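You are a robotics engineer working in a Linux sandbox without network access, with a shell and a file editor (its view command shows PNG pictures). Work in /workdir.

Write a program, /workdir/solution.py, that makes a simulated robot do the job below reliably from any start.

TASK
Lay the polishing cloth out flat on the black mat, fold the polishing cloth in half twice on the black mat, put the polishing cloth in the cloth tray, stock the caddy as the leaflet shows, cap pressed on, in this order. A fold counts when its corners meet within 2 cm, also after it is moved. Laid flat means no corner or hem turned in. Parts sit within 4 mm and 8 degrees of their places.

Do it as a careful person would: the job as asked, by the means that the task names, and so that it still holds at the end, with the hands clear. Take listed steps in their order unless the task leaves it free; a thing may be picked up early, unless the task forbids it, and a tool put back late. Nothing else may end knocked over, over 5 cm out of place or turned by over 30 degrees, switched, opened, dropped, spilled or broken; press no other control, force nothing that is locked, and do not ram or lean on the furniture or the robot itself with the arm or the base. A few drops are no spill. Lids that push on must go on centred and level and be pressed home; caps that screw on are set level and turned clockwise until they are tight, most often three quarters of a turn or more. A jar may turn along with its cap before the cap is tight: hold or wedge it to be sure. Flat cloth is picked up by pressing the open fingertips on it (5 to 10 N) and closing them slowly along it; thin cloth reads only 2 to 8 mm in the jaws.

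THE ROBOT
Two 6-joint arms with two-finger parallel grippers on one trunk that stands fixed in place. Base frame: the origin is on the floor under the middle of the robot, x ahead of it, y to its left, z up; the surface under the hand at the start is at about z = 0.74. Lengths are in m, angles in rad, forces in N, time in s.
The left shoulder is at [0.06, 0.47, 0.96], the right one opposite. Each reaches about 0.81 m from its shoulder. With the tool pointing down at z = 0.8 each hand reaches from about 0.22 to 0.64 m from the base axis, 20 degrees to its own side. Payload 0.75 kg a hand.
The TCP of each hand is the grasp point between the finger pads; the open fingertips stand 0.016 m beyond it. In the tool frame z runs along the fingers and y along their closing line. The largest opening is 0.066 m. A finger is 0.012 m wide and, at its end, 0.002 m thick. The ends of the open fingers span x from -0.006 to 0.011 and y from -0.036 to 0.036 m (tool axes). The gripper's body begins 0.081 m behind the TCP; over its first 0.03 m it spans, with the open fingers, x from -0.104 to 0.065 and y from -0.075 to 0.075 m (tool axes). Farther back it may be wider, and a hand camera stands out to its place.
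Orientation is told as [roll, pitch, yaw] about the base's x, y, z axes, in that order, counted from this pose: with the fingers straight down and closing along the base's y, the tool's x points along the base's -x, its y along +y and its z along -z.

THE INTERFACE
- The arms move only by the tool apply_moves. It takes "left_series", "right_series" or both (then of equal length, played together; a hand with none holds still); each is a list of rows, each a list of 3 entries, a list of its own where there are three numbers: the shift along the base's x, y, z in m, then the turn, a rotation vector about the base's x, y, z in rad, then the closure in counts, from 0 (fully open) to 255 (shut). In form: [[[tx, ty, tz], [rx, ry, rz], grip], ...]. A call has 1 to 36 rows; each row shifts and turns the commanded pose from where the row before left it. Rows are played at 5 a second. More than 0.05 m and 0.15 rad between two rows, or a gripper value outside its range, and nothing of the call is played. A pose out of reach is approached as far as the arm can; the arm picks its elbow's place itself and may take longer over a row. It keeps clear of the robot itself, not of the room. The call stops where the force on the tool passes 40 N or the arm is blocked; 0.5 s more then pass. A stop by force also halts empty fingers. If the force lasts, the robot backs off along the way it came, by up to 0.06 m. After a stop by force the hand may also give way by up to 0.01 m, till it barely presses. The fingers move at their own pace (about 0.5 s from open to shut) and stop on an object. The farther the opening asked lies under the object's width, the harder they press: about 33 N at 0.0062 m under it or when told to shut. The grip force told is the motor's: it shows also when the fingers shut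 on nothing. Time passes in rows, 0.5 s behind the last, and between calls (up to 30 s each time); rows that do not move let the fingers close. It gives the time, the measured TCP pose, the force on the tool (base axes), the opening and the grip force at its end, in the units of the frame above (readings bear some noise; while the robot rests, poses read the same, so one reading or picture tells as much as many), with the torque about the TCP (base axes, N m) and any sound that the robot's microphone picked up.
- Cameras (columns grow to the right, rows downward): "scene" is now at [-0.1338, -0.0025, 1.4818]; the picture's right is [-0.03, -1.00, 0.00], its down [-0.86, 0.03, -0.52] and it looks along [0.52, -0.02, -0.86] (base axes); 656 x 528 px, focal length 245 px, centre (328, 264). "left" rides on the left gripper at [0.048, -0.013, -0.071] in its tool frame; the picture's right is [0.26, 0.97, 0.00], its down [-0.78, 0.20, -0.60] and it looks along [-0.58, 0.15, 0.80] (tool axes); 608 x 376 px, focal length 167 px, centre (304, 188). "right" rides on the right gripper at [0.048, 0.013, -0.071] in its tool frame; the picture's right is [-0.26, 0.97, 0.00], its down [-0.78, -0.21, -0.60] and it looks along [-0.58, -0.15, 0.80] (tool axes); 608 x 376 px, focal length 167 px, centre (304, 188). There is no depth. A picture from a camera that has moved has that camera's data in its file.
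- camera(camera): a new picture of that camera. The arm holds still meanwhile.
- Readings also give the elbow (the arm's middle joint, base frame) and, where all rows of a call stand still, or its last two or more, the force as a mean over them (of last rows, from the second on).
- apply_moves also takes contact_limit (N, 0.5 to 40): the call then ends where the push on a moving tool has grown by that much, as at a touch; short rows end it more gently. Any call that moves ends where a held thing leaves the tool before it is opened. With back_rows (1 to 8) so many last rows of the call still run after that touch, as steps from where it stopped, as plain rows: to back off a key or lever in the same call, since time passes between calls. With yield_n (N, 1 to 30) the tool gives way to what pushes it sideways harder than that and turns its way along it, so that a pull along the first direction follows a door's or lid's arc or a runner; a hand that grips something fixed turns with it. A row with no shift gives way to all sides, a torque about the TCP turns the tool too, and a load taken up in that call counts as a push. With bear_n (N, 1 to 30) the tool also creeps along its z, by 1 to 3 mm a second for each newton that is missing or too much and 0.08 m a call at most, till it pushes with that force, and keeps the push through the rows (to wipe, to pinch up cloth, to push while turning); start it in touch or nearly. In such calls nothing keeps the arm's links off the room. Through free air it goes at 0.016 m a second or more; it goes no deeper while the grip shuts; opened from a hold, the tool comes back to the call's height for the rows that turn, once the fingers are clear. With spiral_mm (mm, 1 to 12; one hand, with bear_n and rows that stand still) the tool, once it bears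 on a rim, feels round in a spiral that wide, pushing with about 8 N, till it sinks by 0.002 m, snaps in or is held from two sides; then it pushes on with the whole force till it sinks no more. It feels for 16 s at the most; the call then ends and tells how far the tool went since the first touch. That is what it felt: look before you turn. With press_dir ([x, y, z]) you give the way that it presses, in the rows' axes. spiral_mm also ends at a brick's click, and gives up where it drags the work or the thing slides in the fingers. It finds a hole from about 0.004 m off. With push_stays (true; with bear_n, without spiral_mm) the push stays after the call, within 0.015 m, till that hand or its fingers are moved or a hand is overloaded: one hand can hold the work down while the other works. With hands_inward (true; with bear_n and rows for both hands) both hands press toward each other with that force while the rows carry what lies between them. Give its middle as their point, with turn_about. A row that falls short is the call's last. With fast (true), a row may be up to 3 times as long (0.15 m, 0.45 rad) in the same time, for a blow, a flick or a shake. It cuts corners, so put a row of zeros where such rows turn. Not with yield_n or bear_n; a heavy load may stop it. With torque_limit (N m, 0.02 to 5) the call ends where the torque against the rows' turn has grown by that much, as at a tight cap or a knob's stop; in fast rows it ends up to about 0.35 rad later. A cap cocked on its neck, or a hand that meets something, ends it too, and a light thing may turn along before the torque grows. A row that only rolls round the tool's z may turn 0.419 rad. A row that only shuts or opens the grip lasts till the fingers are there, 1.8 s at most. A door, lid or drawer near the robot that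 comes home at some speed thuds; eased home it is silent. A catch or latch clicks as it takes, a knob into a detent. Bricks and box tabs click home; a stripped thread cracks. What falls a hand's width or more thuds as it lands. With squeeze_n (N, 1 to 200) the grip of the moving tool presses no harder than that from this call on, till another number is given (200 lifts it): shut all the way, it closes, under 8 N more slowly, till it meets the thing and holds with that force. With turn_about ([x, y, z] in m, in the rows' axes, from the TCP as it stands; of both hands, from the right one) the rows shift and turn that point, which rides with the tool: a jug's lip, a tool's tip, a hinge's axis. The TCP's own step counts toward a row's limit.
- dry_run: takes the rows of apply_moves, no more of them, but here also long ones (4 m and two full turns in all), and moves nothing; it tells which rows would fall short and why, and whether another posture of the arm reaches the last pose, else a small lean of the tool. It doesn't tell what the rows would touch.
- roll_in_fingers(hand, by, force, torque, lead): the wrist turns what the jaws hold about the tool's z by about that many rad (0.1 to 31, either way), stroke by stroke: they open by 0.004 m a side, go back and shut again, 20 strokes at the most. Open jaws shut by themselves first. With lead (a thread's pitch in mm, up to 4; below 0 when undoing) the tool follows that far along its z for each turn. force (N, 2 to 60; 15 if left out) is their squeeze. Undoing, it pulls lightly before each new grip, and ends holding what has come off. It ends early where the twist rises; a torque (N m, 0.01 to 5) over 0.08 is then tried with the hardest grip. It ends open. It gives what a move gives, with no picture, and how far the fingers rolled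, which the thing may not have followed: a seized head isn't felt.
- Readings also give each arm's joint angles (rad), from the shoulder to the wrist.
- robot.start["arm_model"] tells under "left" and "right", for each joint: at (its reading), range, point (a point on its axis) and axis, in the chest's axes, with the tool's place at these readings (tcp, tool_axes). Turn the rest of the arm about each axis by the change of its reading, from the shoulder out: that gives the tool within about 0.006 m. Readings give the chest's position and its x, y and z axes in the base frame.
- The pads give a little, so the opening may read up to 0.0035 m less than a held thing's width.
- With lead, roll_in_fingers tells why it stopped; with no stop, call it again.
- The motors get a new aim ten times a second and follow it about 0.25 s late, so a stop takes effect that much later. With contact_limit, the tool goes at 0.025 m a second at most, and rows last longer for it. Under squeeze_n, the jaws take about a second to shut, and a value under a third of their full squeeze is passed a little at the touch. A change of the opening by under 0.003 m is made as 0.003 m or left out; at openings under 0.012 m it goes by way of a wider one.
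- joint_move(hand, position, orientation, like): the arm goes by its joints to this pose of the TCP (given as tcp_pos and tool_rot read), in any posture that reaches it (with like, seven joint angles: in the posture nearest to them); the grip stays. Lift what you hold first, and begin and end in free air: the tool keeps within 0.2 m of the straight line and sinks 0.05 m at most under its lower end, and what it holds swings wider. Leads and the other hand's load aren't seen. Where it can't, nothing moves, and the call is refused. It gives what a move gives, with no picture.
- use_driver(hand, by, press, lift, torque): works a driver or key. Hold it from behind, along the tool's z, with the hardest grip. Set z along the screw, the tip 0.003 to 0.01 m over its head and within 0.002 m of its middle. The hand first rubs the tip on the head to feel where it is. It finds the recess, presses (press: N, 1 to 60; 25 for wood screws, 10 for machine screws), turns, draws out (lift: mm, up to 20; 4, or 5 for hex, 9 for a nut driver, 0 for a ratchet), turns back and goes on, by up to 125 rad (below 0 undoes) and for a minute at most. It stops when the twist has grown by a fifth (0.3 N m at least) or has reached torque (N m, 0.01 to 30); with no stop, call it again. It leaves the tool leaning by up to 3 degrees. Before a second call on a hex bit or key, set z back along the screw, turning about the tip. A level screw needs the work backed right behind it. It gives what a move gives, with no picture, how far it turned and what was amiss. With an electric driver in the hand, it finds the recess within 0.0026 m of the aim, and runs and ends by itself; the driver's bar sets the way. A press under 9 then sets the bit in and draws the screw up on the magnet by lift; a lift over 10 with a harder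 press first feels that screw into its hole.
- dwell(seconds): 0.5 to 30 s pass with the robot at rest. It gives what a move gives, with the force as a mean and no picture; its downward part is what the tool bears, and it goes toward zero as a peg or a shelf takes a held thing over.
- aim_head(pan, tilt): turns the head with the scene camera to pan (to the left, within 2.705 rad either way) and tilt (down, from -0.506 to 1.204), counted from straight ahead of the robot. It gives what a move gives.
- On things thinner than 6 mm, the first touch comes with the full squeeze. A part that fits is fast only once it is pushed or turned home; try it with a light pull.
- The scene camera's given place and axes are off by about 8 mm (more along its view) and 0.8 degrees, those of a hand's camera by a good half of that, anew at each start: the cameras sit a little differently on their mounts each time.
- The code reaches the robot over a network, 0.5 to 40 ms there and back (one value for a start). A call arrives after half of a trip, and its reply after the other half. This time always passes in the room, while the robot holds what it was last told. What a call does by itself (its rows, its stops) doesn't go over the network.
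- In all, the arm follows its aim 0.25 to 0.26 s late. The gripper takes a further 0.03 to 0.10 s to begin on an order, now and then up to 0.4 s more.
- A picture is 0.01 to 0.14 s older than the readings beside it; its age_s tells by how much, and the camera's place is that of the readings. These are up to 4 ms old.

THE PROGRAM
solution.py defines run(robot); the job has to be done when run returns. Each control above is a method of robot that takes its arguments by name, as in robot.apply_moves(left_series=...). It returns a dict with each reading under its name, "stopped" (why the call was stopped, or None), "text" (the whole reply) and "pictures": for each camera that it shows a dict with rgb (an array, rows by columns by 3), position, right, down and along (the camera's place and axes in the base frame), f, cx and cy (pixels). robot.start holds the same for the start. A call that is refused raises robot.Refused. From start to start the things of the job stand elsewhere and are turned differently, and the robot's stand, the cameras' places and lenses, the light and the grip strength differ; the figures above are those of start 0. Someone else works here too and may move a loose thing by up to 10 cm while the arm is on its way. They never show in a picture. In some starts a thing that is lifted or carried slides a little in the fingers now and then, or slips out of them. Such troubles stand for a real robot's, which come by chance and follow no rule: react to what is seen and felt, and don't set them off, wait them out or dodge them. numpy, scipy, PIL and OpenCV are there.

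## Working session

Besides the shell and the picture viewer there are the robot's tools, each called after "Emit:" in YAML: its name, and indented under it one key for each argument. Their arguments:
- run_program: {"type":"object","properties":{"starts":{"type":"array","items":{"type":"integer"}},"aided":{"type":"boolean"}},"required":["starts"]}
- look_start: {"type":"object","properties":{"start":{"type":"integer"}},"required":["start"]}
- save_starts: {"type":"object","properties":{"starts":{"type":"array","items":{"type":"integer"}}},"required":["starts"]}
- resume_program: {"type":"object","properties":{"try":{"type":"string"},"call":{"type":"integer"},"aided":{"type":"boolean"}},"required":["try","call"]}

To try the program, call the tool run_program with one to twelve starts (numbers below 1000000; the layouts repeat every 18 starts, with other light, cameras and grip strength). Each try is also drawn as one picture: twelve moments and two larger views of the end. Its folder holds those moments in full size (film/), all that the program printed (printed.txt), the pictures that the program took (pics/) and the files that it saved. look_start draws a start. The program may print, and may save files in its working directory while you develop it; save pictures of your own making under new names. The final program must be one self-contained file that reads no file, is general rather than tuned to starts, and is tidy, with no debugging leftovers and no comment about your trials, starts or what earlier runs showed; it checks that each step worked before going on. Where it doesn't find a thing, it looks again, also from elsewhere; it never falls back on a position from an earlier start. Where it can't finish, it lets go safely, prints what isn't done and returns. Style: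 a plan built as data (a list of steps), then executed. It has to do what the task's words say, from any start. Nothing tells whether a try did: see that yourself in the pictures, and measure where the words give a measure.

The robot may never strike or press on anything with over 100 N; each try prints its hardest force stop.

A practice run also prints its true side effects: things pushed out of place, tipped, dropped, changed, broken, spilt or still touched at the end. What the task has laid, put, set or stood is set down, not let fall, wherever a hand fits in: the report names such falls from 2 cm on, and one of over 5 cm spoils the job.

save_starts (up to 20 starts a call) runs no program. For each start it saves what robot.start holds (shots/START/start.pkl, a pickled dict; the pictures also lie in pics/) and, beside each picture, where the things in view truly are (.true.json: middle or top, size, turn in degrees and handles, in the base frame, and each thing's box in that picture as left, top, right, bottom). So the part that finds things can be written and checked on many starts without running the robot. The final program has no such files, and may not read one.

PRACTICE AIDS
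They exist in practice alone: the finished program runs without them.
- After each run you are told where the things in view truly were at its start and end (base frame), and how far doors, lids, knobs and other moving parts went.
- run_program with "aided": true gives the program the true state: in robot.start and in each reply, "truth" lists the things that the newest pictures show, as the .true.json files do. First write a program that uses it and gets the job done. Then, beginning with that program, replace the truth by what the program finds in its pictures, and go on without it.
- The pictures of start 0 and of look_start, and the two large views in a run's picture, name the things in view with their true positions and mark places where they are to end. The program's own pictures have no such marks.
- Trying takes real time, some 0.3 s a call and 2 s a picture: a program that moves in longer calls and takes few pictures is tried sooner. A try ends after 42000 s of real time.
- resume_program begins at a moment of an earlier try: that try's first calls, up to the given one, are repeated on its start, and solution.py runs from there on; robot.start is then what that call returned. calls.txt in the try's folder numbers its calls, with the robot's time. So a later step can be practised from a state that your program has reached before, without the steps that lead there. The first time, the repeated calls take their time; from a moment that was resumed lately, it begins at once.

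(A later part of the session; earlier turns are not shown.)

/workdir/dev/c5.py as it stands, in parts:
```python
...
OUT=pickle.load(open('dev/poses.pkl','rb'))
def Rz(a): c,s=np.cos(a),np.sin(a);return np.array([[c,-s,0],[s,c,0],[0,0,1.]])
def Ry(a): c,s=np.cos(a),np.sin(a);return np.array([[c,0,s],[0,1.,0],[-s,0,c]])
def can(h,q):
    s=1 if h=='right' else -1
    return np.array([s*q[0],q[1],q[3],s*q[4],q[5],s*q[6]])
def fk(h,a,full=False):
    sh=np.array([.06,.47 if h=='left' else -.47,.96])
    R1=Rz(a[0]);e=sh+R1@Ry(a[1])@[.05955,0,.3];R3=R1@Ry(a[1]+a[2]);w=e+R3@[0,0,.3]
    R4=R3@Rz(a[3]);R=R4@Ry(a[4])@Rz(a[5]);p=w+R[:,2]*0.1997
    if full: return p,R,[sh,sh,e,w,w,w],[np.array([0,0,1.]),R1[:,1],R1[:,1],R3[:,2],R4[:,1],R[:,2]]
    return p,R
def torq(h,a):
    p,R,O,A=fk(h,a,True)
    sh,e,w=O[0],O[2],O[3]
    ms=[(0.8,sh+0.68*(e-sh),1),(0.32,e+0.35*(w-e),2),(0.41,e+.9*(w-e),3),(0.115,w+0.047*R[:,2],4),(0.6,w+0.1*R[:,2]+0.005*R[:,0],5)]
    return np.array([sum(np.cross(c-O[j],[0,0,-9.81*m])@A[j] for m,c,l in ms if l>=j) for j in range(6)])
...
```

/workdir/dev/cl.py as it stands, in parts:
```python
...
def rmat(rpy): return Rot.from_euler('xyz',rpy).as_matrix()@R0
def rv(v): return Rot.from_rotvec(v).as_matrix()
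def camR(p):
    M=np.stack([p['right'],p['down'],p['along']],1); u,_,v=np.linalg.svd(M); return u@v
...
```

```bash
cd /workdir; cat > dev/c6.py <<'EOF'
import sys;sys.path.insert(0,'dev')
from c5 import *
def fk2(h,a,z):
    sh=np.array([.06,.47 if h=='left' else -.47,.96])+z[0:3]
    R1=rv([z[5],z[6],0])@Rz(a[0]);e=sh+R1@Ry(a[1])@(np.array([.05955,0,.3])*(1+z[3]/.3));R3=R1@Ry(a[1]+a[2]);w=e+R3@[0,0,.3+z[4]]
    R4=R3@Rz(a[3]);R=R4@Ry(a[4])@Rz(a[5]);return w+R[:,2]*0.1997,R
for (st,h),(am,o) in OUT.items():
    ms=[];
    for r,p,E,x,H,n in o:
        R=rmat(r[h+'_tool_rot']);ms.append(np.r_[R.T@(p['position']-r[h+'_tcp_pos']),Rot.from_matrix(R.T@camR(p)).as_rotvec()])
    ms=np.mean(ms,0)
    T=[torq(h,can(h,r[h+'_joint angles'])) for r,*_ in o]
    def res(z,mask,raw=False):
        z=z*mask;out=[]
        for (r,p,E,x,H,n),t in zip(o,T):
            a=can(h,r[h+'_joint angles'])+z[:6]+np.r_[0,z[19]*t[1],z[20]*t[2],z[21]*t[3],z[21]*t[4],0]
            pp,R=fk2(h,a,z[12:19])
            Rc=R@rv(z[9:12])@rv(ms[3:]);tc=pp+R@(ms[:3]+z[6:9])
            e=np.r_[Rot.from_matrix(Rc@camR(p).T).as_rotvec(),tc-p['position']]-x
            if raw: out.append(e);continue
            C=np.linalg.inv(H)/4+np.diag([0.001**2]*3+[0.0005**2]*3)
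            out.append(np.linalg.solve(np.linalg.cholesky(C),e))
        if raw: return np.array(out)
        return np.r_[np.ravel(out),z[:6]/0.05,z[6:9]/0.005,z[9:12]/0.008,z[12:]/0.01]
    print(st,h)
    for nm,ex in (('none',[]),('base',[12,13,14]),('links',[15,16]),('b+l',[12,13,14,15,16]),('b+l+tilt',range(12,19)),('b+comp',[12,13,14,19,20,21]),('all',range(12,22))):
        m=np.zeros(22);m[:12]=1;m[list(ex)]=1
        s=least_squares(lambda z:np.r_[res(z,m),z*(1-m)],np.zeros(22),loss='cauchy',f_scale=2,x_scale=0.01)
        e=res(s.x,m,True)
        print('  %-8s'%nm,'%.0f'%s.cost,np.degrees(s.x[:6]).round(1),'mnt',(s.x[6:9]*1e3).round(1),'ex',(s.x[12:]*1e3).round(1),'med',np.degrees(np.median(abs(e[:,:3]))).round(2),(np.median(abs(e[:,3:]),0)*1e3).round(1))
EOF
python3 dev/c6.py
```

```text
0 left
  none     226 [-1.2  1.  -0.7  4.4 -0.  -0.3] mnt [ 8.1 -6.2 -5.8] ex [0. 0. 0. 0. 0. 0. 0. 0. 0. 0.] med 0.07 [1.8 1.2 1.2]
  base     191 [-1.1  0.4 -0.1  4.4 -0.1 -0.1] mnt [ 8.8 -3.7 -1.7] ex [-1.2 -4.9  2.2  0.   0.   0.   0.   0.   0.   0. ] med 0.06 [0.8 0.4 0.9]
  links    222 [-1.3  0.9 -0.6  4.4 -0.  -0.3] mnt [ 8.4 -6.1 -5.9] ex [-0.   0.   0.   0.2  1.2  0.   0.   0.   0.   0. ] med 0.07 [1.8 0.9 1.5]
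  b+l      190 [-1.1  0.3 -0.   4.4 -0.1 -0.1] mnt [ 8.7 -3.8 -1.4] ex [-1.4 -4.6  1.7  0.7  0.1  0.   0.   0.   0.   0. ] med 0.06 [1.  0.3 0.9]
  b+l+tilt 171 [-1.2  0.2 -0.   4.2 -0.1 -0.1] mnt [ 8.8 -3.9 -1.7] ex [-0.7 -4.   1.9  0.1  0.3  5.  -1.   0.   0.   0. ] med 0.06 [1.  0.3 0.6]
  b+comp   190 [-1.1  0.4 -0.1  4.4 -0.1 -0.1] mnt [ 8.7 -3.7 -2. ] ex [-1.1 -4.9  1.9 -0.   0.   0.   0.  -0.1  0.3 -2.4] med 0.06 [0.8 0.4 0.9]
  all      168 [-1.2  0.4 -0.2  4.2 -0.  -0.2] mnt [ 8.8 -3.9 -2.2] ex [-0.7 -3.8  1.5  0.2  0.   4.9 -1.7 -0.3 -0.  -3.7] med 0.06 [1.1 0.3 0.6]
0 right
  none     276 [ 0.4 -0.7  1.2 -0.2 -3.1  0.4] mnt [-1.   1.5 -7. ] ex [0. 0. 0. 0. 0. 0. 0. 0. 0. 0.] med 0.07 [4.9 0.8 0.7]
  base     185 [ 0.1 -0.2  0.3 -0.2 -2.8  0.2] mnt [-0.9  1.8 -5.6] ex [-8.6 -1.   0.4  0.   0.   0.   0.   0.   0.   0. ] med 0.06 [0.7 0.4 1.1]
  links    234 [ 0.5  0.1 -0.2 -0.3 -2.6  0.6] mnt [-1.   2.7 -8.9] ex [-0.   0.  -0.  -5.  -4.6  0.   0.   0.   0.   0. ] med 0.07 [1.8 1.4 1.1]
  b+l      183 [ 0.1 -0.   0.2 -0.2 -2.8  0.2] mnt [-1.   2.  -5.9] ex [-8.  -0.7  1.8 -1.3 -0.4  0.   0.   0.   0.   0. ] med 0.06 [0.9 0.4 1. ]
  b+l+tilt 182 [ 0.1  0.1  0.2 -0.2 -2.8  0.2] mnt [-1.  2. -6.] ex [-8.1 -0.9  2.  -1.4 -0.2 -0.1 -1.5  0.   0.   0. ] med 0.06 [0.9 0.4 1. ]
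  b+comp   180 [ 0.1 -0.4  0.1 -0.2 -2.7  0.2] mnt [-0.9  1.8 -5.8] ex [-8.3 -0.7  0.2  0.   0.   0.   0.   0.5  1.1 -2.6] med 0.06 [0.7 0.4 0.9]
  all      175 [ 0.2 -0.5  0.5 -0.2 -2.9  0.2] mnt [-0.9  1.9 -6.1] ex [-7.8 -0.8  3.3 -2.5  1.2 -0.4 -1.6  1.  -0.6 -0.1] med 0.06 [0.9 0.3 0.9]
20 left
  none     266 [ 0.5  0.5 -0.7 -0.4  1.8  0.8] mnt [-8.5  2.6  3. ] ex [0. 0. 0. 0. 0. 0. 0. 0. 0. 0.] med 0.11 [1.4 1.3 0.8]
  base     188 [ 0.  -0.1  0.2 -0.3  1.6  0.4] mnt [-7.2  1.9  4.4] ex [6.1 0.8 1.7 0.  0.  0.  0.  0.  0.  0. ] med 0.07 [0.6 0.6 0.6]
  links    231 [ 0.4  0.  -0.2 -0.3  1.7  0.8] mnt [-8.2  2.5  3.7] ex [0.  0.  0.  1.1 2.4 0.  0.  0.  0.  0. ] med 0.11 [0.8 1.  0.6]
  b+l      184 [ 0.   0.1  0.1 -0.3  1.6  0.4] mnt [-7.2  1.9  4.2] ex [ 5.6  1.3  3.1 -0.9  1.   0.   0.   0.   0.   0. ] med 0.07 [0.7 0.5 0.5]
  b+l+tilt 176 [ 0.1 -0.3  0.1 -0.3  1.6  0.4] mnt [-7.1  2.   4.4] ex [ 5.9  0.5  2.9 -0.8  0.6  3.1  5.7  0.   0.   0. ] med 0.06 [0.7 0.5 0.6]
  b+comp   180 [ 0.   0.4 -0.3 -0.3  1.6  0.4] mnt [-7.2  2.   3.6] ex [ 5.7  1.1  1.5  0.   0.  -0.  -0.  -0.6  1.5 -7. ] med 0.07 [0.7 0.6 0.6]
  all      171 [ 0.1 -0.1 -0.2 -0.3  1.7  0.4] mnt [-7.1  2.   3.5] ex [ 5.9  0.7  2.  -0.6  0.3  3.3  5.6 -0.4  1.3 -7.7] med 0.07 [0.7 0.5 0.6]
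20 right
  none     253 [ 0.7 -0.5  0.8 -0.4 -2.3  1.5] mnt [-3.4 -1.2  1.1] ex [0. 0. 0. 0. 0. 0. 0. 0. 0. 0.] med 0.11 [1.2 1.4 1.1]
  base     182 [ 0.2 -0.1  0.1 -0.3 -2.1  1. ] mnt [-5.2 -1.5  3. ] ex [-6.8 -0.2  1.   0.   0.   0.   0.   0.   0.   0. ] med 0.09 [0.8 0.5 1.1]
  links    241 [ 0.5  0.1 -0.3 -0.4 -2.   1.3] mnt [-5.1 -0.2  0.7] ex [-0.   0.   0.  -3.3 -4.3  0.   0.   0.   0.   0. ] med 0.09 [1.2 1.8 1.1]
  b+l      181 [ 0.2 -0.1  0.1 -0.3 -2.1  1. ] mnt [-5.2 -1.5  3. ] ex [-6.8 -0.4  2.1 -0.7  0.7  0.   0.   0.   0.   0. ] med 0.09 [0.8 0.5 1.2]
  b+l+tilt 135 [ 0.2 -0.5  0.1 -0.6 -2.1  1.1] mnt [-5.  -1.2  3.4] ex [-6.4 -0.2  2.7 -0.6  0.1 -1.7  9.1  0.   0.   0. ] med 0.05 [0.8 0.5 0.7]
  b+comp   180 [ 0.1 -0.4  0.6 -0.4 -2.1  1. ] mnt [-5.3 -1.5  3.6] ex [-6.8  0.   1.5  0.   0.  -0.   0.   0.5 -2.1  3.9] med 0.09 [0.6 0.6 1.2]
  all      133 [ 0.2 -0.8  0.7 -0.6 -2.1  1.1] mnt [-5.  -1.1  3.4] ex [-6.4  0.   3.2 -1.2  0.8 -1.6  9.   0.6 -2.6 -0.4] med 0.05 [0.8 0.5 0.8]
35 left
  none     271 [-0.2 -0.1  0.   0.1 -0.5 -2.1] mnt [ 8.  -5.  -2.1] ex [0. 0. 0. 0. 0. 0. 0. 0. 0. 0.] med 0.08 [1.3 1.1 0.9]
  base     257 [-0.1  0.2 -0.4  0.2 -0.5 -2.1] mnt [ 7.6 -5.  -1.5] ex [-2.6  1.   1.3  0.   0.   0.   0.   0.   0.   0. ] med 0.09 [1.3 0.9 0.8]
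  links    264 [-0.2  0.1 -0.2  0.1 -0.5 -2.1] mnt [ 7.9 -5.2 -2.6] ex [ 0.   0.   0.  -0.5 -1.1  0.   0.   0.   0.   0. ] med 0.09 [1.5 1.  0.8]
  b+l      256 [-0.1  0.3 -0.4  0.2 -0.5 -2.1] mnt [ 7.6 -5.  -1.5] ex [-2.6  1.   1.7 -0.3  0.   0.   0.   0.   0.   0. ] med 0.09 [1.3 0.9 0.8]
  b+l+tilt 248 [-0.  -0.4 -0.2  0.3 -0.5 -2. ] mnt [ 8.  -4.5 -1. ] ex [-1.8 -1.5  1.1 -0.2 -1.2  3.2  9.7  0.   0.   0. ] med 0.1 [1.2 0.8 1. ]
  b+comp   254 [-0.1  0.3 -0.6  0.1 -0.4 -2. ] mnt [ 7.5 -5.  -2.1] ex [-2.5  0.8  0.6  0.  -0.   0.   0.  -0.1  1.3 -6.6] med 0.1 [1.3 1.  0.8]
  all      242 [-0.  -0.5 -0.5  0.2 -0.4 -1.9] mnt [ 7.8 -4.7 -1.9] ex [-2.  -1.1  0.1 -0.  -0.4  3.1  9.7  0.1  1.6 -9.6] med 0.09 [1.1 1.  1.1]
35 right
  none     176 [-0.6 -0.  -0.1  1.2  0.6  1.2] mnt [ 1.2 -2.2  2.9] ex [0. 0. 0. 0. 0. 0. 0. 0. 0. 0.] med 0.06 [1.  0.9 0.9]
  base     149 [-0.4 -0.1  0.2  1.3  0.4  1.4] mnt [ 1.3 -1.7  2.3] ex [ 2.7 -1.4  0.5  0.   0.   0.   0.   0.   0.   0. ] med 0.06 [1.  0.4 0.8]
  links    171 [-0.6 -0.2  0.2  1.2  0.5  1.2] mnt [ 1.5 -2.2  4.4] ex [ 0.   0.   0.   1.7 -0.4  0.   0.   0.   0.   0. ] med 0.06 [0.7 0.6 0.9]
  b+l      148 [-0.4 -0.1  0.2  1.3  0.4  1.4] mnt [ 1.2 -1.7  2.1] ex [ 3.3 -0.7 -0.  -0.  -0.9  0.   0.   0.   0.   0. ] med 0.05 [1.1 0.5 0.7]
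  b+l+tilt 146 [-0.4  0.   0.2  1.3  0.4  1.4] mnt [ 1.3 -1.7  2.2] ex [ 3.1 -0.6  0.1 -0.  -0.8  1.2 -1.9  0.   0.   0. ] med 0.05 [1.1 0.4 0.8]
  b+comp   147 [-0.4 -0.3  0.6  1.2  0.4  1.4] mnt [ 1.2 -1.8  1.9] ex [ 3.  -0.8 -0.3 -0.   0.  -0.   0.   0.4 -1.9 -2. ] med 0.05 [1.1 0.3 0.8]
  all      144 [-0.5 -0.3  0.8  1.3  0.4  1.3] mnt [ 1.2 -1.7  1.8] ex [ 3.4 -0.1 -0.  -0.5 -0.4  1.5 -2.1  0.5 -2.3 -1.1] med 0.05 [1.2 0.5 0.7]
```

```bash
cd /workdir
cat > dev/c7.py <<'EOF'
import sys;sys.path.insert(0,'dev')
from c5 import *
for (st,h),(am,o) in list(OUT.items()):
    prev=None;rows=[]
    for r,*_ in o:
        a=can(h,r[h+'_joint angles']);p,R=r['cmd']
        s=least_squares(lambda x:np.r_[fk(h,x)[0]-p,Rot.from_matrix(fk(h,x)[1]@R.T).as_rotvec()],a)
        if prev is not None: rows.append(np.r_[s.x-a,a-prev,torq(h,a)])
        prev=a
    rows=np.array(rows)
    print(st,h)
    for j in range(6):
        A=np.c_[np.sign(rows[:,6+j]),np.ones(len(rows)),rows[:,12+j]]
        c=np.linalg.lstsq(A,rows[:,j],rcond=None)[0]
        print('  j',j,(c*1e3).round(1),'res',((rows[:,j]-A@c).std()*1e3).round(1), (rows[:12,j]*np.sign(rows[:12,6+j])*1e3).round(0) if st==0 else '')
EOF
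python3 dev/c7.py
```

```text
0 left
  j 0 [2.1 0.3 0. ] res 2.8 [ 5.  2.  3. -0.  2.  0.  0.  3.  6.  3.  4.  1.]
  j 1 [ 9.3 -6.2 -1.5] res 2.7 [ 25. -10.  -8.  30.  -7.  16.  -7. -11.  20.  -7.  19.  -7.]
  j 2 [ 7.6  1.8 -3.4] res 3.0 [13. 14. 22.  1. 24.  0. 19. 15. -1. 21.  1. 19.]
  j 3 [1.6 0.8 4.6] res 3.6 [ 2.  2.  8. -2. -0. -6. -0.  6.  1.  1.  4.  3.]
  j 4 [ 1.9 -1.3 -8.3] res 3.7 [-3. -3. -4. -1.  6.  6. -1. -2.  8.  2. 10.  1.]
  j 5 [   5.4   -0.3 -306.8] res 4.0 [ 3.  5. 10.  2.  9. 17.  4.  5.  9.  3.  9. 10.]
0 right
  j 0 [1.6 0.5 0. ] res 3.1 [ 2. -1. -3.  5.  6.  5. -1.  3.  3.  4. -0.  3.]
  j 1 [11.7  6.  -3.6] res 2.0 [ 26. -10.  35.  29.  26.  13. -11.  30. -11.  35. -11.  17.]
  j 2 [  6.  -11.7   0.8] res 2.7 [-4. 16. -1. -7. -2. -3. 11. -3. 13.  3. 14. -1.]
  j 3 [ 0.9 -0.2  0.2] res 2.3 [-1. -1.  2. -0.  5.  1. -0.  2. -2.  0.  3.  0.]
  j 4 [ 1.9 -2.4 -4.3] res 3.2 [ 0. -2. -6. -1. -2.  1. -5.  4. -2. 10. -3.  8.]
  j 5 [  6.1   0.  340.6] res 3.6 [-3.  4.  1.  5. 10.  7.  8.  3.  7.  9.  3.  6.]
20 left
  j 0 [3.4 0.9 0. ] res 3.0 
  j 1 [ 8.9 -8.1 -1.4] res 3.8 
  j 2 [ 7.1  3.5 -3.8] res 3.2 
  j 3 [  1.   -0.4 -17.7] res 3.5 
  j 4 [  1.8  -1.  -10.8] res 3.2 
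  j 5 [   4.     0.5 -250.6] res 4.0 
20 right
  j 0 [3.2 0.3 0. ] res 3.1 
  j 1 [11.3  2.5 -3.1] res 2.5 
  j 2 [ 8.2  8.  -5.1] res 3.0 
  j 3 [  1.1   0.2 -49.7] res 3.0 
  j 4 [ 2.5 -2.  -4. ] res 3.5 
  j 5 [   5.2    0.2 -146.7] res 4.6 
35 left
  j 0 [3.3 0.3 0. ] res 3.3 
  j 1 [ 9.6 -7.1 -1.4] res 3.5 
  j 2 [ 8.9 -4.  -2.2] res 3.7 
  j 3 [ 1.  -0.2 -1.2] res 5.9 
  j 4 [  2.7   1.1 -12. ] res 3.1 
  j 5 [   4.5   -0.2 -173.1] res 6.4 
35 right
  j 0 [1.3 0.3 0. ] res 2.3 
  j 1 [11.6  4.4 -3.4] res 2.6 
  j 2 [ 6.7  9.9 -5.9] res 2.8 
  j 3 [  0.8  -0.4 -26. ] res 4.2 
  j 4 [ 2.9 -1.3 -4.5] res 3.7 
  j 5 [   2.7    2.3 -238.9] res 3.9 
```

```bash
cd /workdir; cat > dev/c8.py <<'EOF'
import sys;sys.path.insert(0,'dev')
from cl import *
M={(0,'left'):([8.8,-3.9,-1.7],[-.15,.04,0]),(0,'right'):([-.9,1.9,-6],[-.45,-.53,0]),(20,'left'):([-7.1,2,4],[.05,0,0]),(20,'right'):([-5,-1.2,3.4],[-.15,-.19,.04]),(35,'left'):([8,-4.6,-1.3],[.12,-.23,0]),(35,'right'):([1.3,-1.7,2.2],[-.23,-.2,.05])}
N={'left':np.array([0.048,-0.013,-0.071,-0.5435,-0.4188,1.2638]),'right':np.array([0.0482,0.0131,-0.0705,-0.4479,-0.582,1.759])}
ims=[]
for (st,h),(dt,dr) in M.items():
    S,D=pickle.load(open(f'runs/004_start{st}/cal.pkl','rb'))
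    A=np.percentile(np.array([d[2]['rgb'] for d in D if d[0]==h]),85,axis=0).astype(np.uint8)
    t=N[h][:3]+np.array(dt)/1e3;R=rv(np.radians(dr))@rv(N[h][3:])
    for sy in(-1,1):
        def pr(P): c=R.T@(np.array(P)-t);return np.array([304+166.8*c[0]/c[2],188+166.8*c[1]/c[2]])
        c=pr([0,sy*.033,.012]).round().astype(int)
        im=cv2.resize(np.clip(A[c[1]-20:c[1]+20,c[0]-20:c[0]+20]*2.2,0,255).astype(np.uint8),None,fx=8,fy=8,interpolation=cv2.INTER_CUBIC)
        for x in(-.006,0,.006):
            for z in (0.016,0.008,0):
                q=(pr([x,sy*.033,z])-(c-20))*8
                cv2.circle(im,tuple(q.round().astype(int).tolist()),3,(255,0,0) if z>0.01 else (0,0,255),-1)
        ims.append(im)
cv2.imwrite('v/a.png',np.vstack([np.hstack(ims[i:i+4]) for i in(0,4,8)])[...,::-1])
EOF
python3 dev/c8.py
```

```text
(no output)
```

View /workdir/v/a.png

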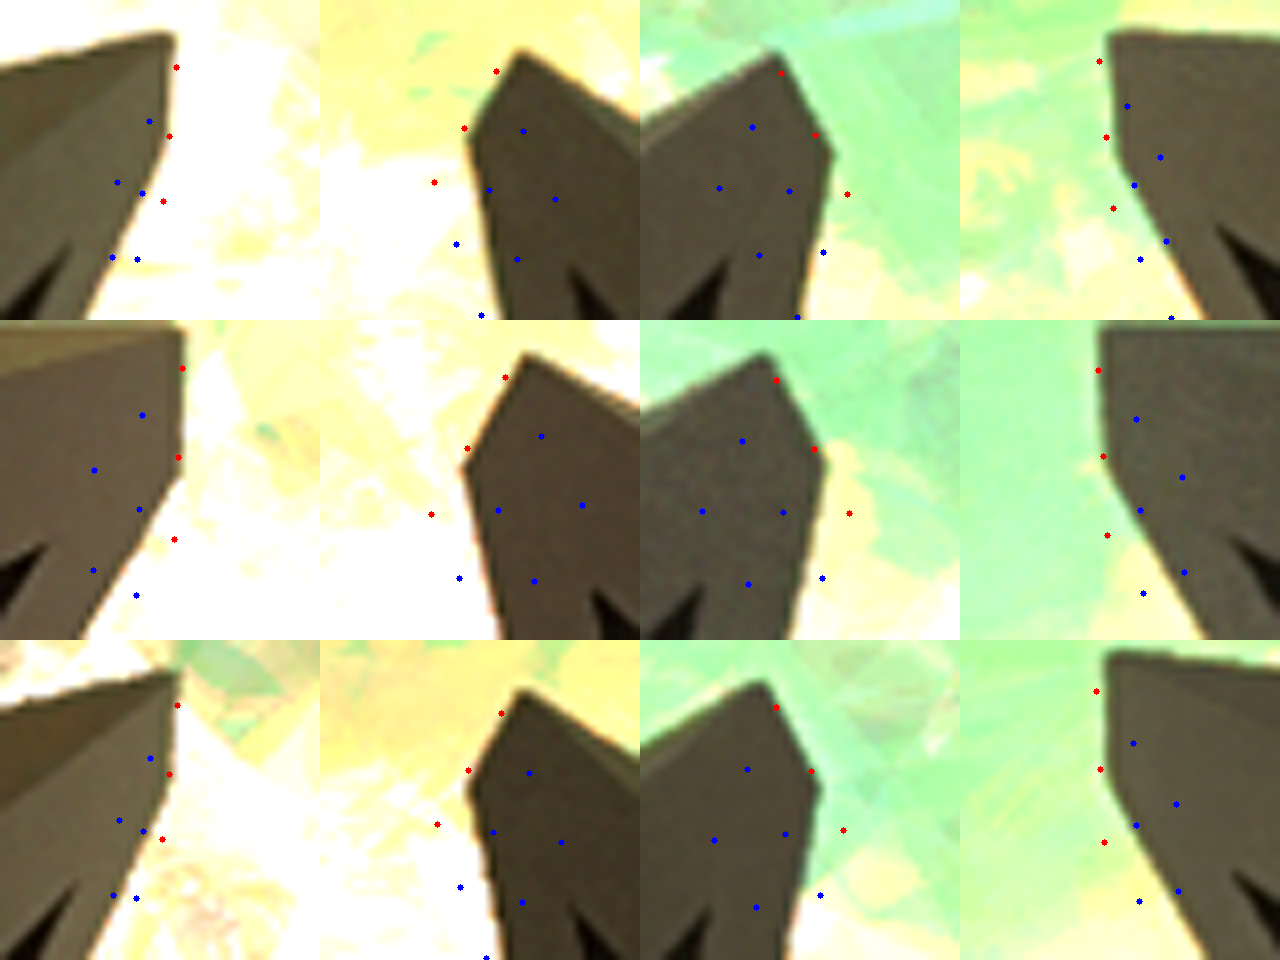

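```bash
cd /workdir; cat > dev/c9.py <<'EOF'
import sys;sys.path.insert(0,'dev')
from cl import *
M={(0,'left'):([8.8,-3.9,-1.7],[-.15,.04,0]),(0,'right'):([-.9,1.9,-6],[-.45,-.53,0]),(20,'left'):([-7.1,2,4],[.05,0,0]),(20,'right'):([-5,-1.2,3.4],[-.15,-.19,.04]),(35,'left'):([8,-4.6,-1.3],[.12,-.23,0]),(35,'right'):([1.3,-1.7,2.2],[-.23,-.2,.05])}
N={'left':np.array([0.048,-0.013,-0.071,-0.5435,-0.4188,1.2638]),'right':np.array([0.0482,0.0131,-0.0705,-0.4479,-0.582,1.759])}
for (st,h),(dt,dr) in M.items():
    S,D=pickle.load(open(f'runs/004_start{st}/cal.pkl','rb'))
    A=np.percentile(np.array([d[2]['rgb'] for d in D if d[0]==h]),85,axis=0)[...,1].astype(np.float32)
    g=cv2.GaussianBlur(A,(0,0),1.0)
    gx=cv2.Sobel(g,cv2.CV_32F,1,0)/8;gy=cv2.Sobel(g,cv2.CV_32F,0,1)/8;m=np.hypot(gx,gy)
    v,u=np.nonzero(m>8);nx,ny=gx[v,u]/m[v,u],gy[v,u]/m[v,u]
    at=lambda im,d: ndi.map_coordinates(im,[v+d*ny,u+d*nx],order=1,mode='nearest')
    a,b,c=at(m,-1),m[v,u],at(m,1);k=(b>a)&(b>=c)&(at(g,-3)<50);d=0.5*(a-c)/np.minimum(a-2*b+c,-1e-6)
    U=np.c_[u+d*nx+.5,v+d*ny+.5][k];nx=nx[k]
    t=N[h][:3]+np.array(dt)/1e3;R=rv(np.radians(dr))@rv(N[h][3:])
    dd=np.c_[(U-[304,188])/166.8,np.ones(len(U))]@R.T
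    for sy in(-1,1):
        s=(sy*.033-t[1])/dd[:,1];P=(t+dd*s[:,None])*1e3
        k1=(s>0)&(P[:,2]>-30)&(P[:,2]<11)&(abs(P[:,0]+3)<9)&(nx*sy<-.5)
        c=np.polyfit(P[k1,2],P[k1,0],1);e=P[k1,0]-np.polyval(c,P[k1,2])
        k2=(s>0)&(abs(P[:,2]-16)<4)&(P[:,0]>1)&(P[:,0]<6)
        print(st,h,sy,k1.sum(),'x at z=16,-30',np.polyval(c,[16,-30]).round(2),e.std().round(2),'tip z',P[k2,2].mean().round(1),k2.sum())
EOF
python3 dev/c9.py
```

```text
0 left -1 67 x at z=16,-30 [-1.28 -1.06] 0.16 tip z 15.9 6
0 left 1 68 x at z=16,-30 [ -0.47 -10.  ] 0.07 tip z 15.0 8
0 right -1 64 x at z=16,-30 [ -2.19 -12.15] 2.8 tip z 17.6 7
0 right 1 80 x at z=16,-30 [-1.81 -0.09] 2.61 tip z 12.6 8
20 left -1 118 x at z=16,-30 [-0.19 -5.06] 3.85 tip z 17.0 10
20 left 1 81 x at z=16,-30 [ -1.17 -11.55] 1.04 tip z 15.5 8
20 right -1 77 x at z=16,-30 [ -1.85 -12.22] 1.53 tip z 17.0 10
20 right 1 110 x at z=16,-30 [ 0.35 -3.58] 3.35 tip z 16.0 9
35 left -1 70 x at z=16,-30 [-1.92 -1.62] 0.14 tip z 16.3 7
35 left 1 74 x at z=16,-30 [ -0.66 -10.27] 0.07 tip z 15.3 8
35 right -1 76 x at z=16,-30 [ -1.84 -10.92] 0.08 tip z 16.5 7
35 right 1 107 x at z=16,-30 [-0.77 -1.73] 3.33 tip z 14.2 8
```

```bash
cd /workdir; cat > dev/c9b.py <<'EOF'
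import re
src=open('dev/c9.py').read().split("    for sy in(-1,1):")[0].replace("for (st,h),(dt,dr) in M.items():","ALL=[]\nfor (st,h),(dt,dr) in M.items():")
src+='''
    for sy in(-1,1):
        s=(sy*.033-t[1])/dd[:,1];P=(t+dd*s[:,None])*1e3
        k1=(s>0)&(P[:,2]>-25)&(P[:,2]<11)&(abs(P[:,0]+4)<8)&(nx*sy<-.5)
        k2=(s>0)&(abs(P[:,2]-16)<4)&(P[:,0]>1)&(P[:,0]<6)
        ALL.append((sy,t,R,U[k1],U[k2]))
def ld(sy,t,R,U,A,B):
    n=np.cross((A*[1,sy,1]-t)@R,(B*[1,sy,1]-t)@R);n/=np.hypot(*n[:2])
    return np.c_[U-[304,188],np.full(len(U),166.8)]@n*sy
def res(z,raw=False):
    A=np.array([z[0],z[1],z[4]]);B=np.array([z[2],z[3],-.02]);C=np.array([.008,z[1],z[5]])
    o=[(ld(sy,t,R,U,A,B),ld(sy,t,R,V,C,A)) for sy,t,R,U,V in ALL]
    if raw: return o
    return np.concatenate([np.r_[a,b*3] for a,b in o])
s=least_squares(res,[-.001,.033,-.008,.033,.016,.016],loss='cauchy',f_scale=0.7,x_scale=1e-3)
print(s.x*1e3)
for a,b in res(s.x,True): print(np.percentile(a,[10,50,90]).round(1),b.mean().round(1))
'''
exec(src)
EOF
python3 dev/c9b.py
```

```text
[ -1.4877  33.181  -15.5445  37.3112  16.0503  17.8684]
[0.2 0.3 0.5] -0.0
[-1.1 -0.9 -0.7] -1.2
[1.6 1.8 1.8] 0.7
[-0.6 -0.5 -0.4] -1.1
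[-10.    0.8   1.1] 0.3
[-0.3 -0.1  0.1] -0.9
[0.8 1.  1. ] 0.3
[-0.5 -0.4 -0.2] -0.1
[0.6 0.8 1.1] 0.1
[-1.  -0.7 -0.6] -1.0
[0.  0.2 0.5] -0.1
[-0.6 -0.4 -0.3] -0.9
```

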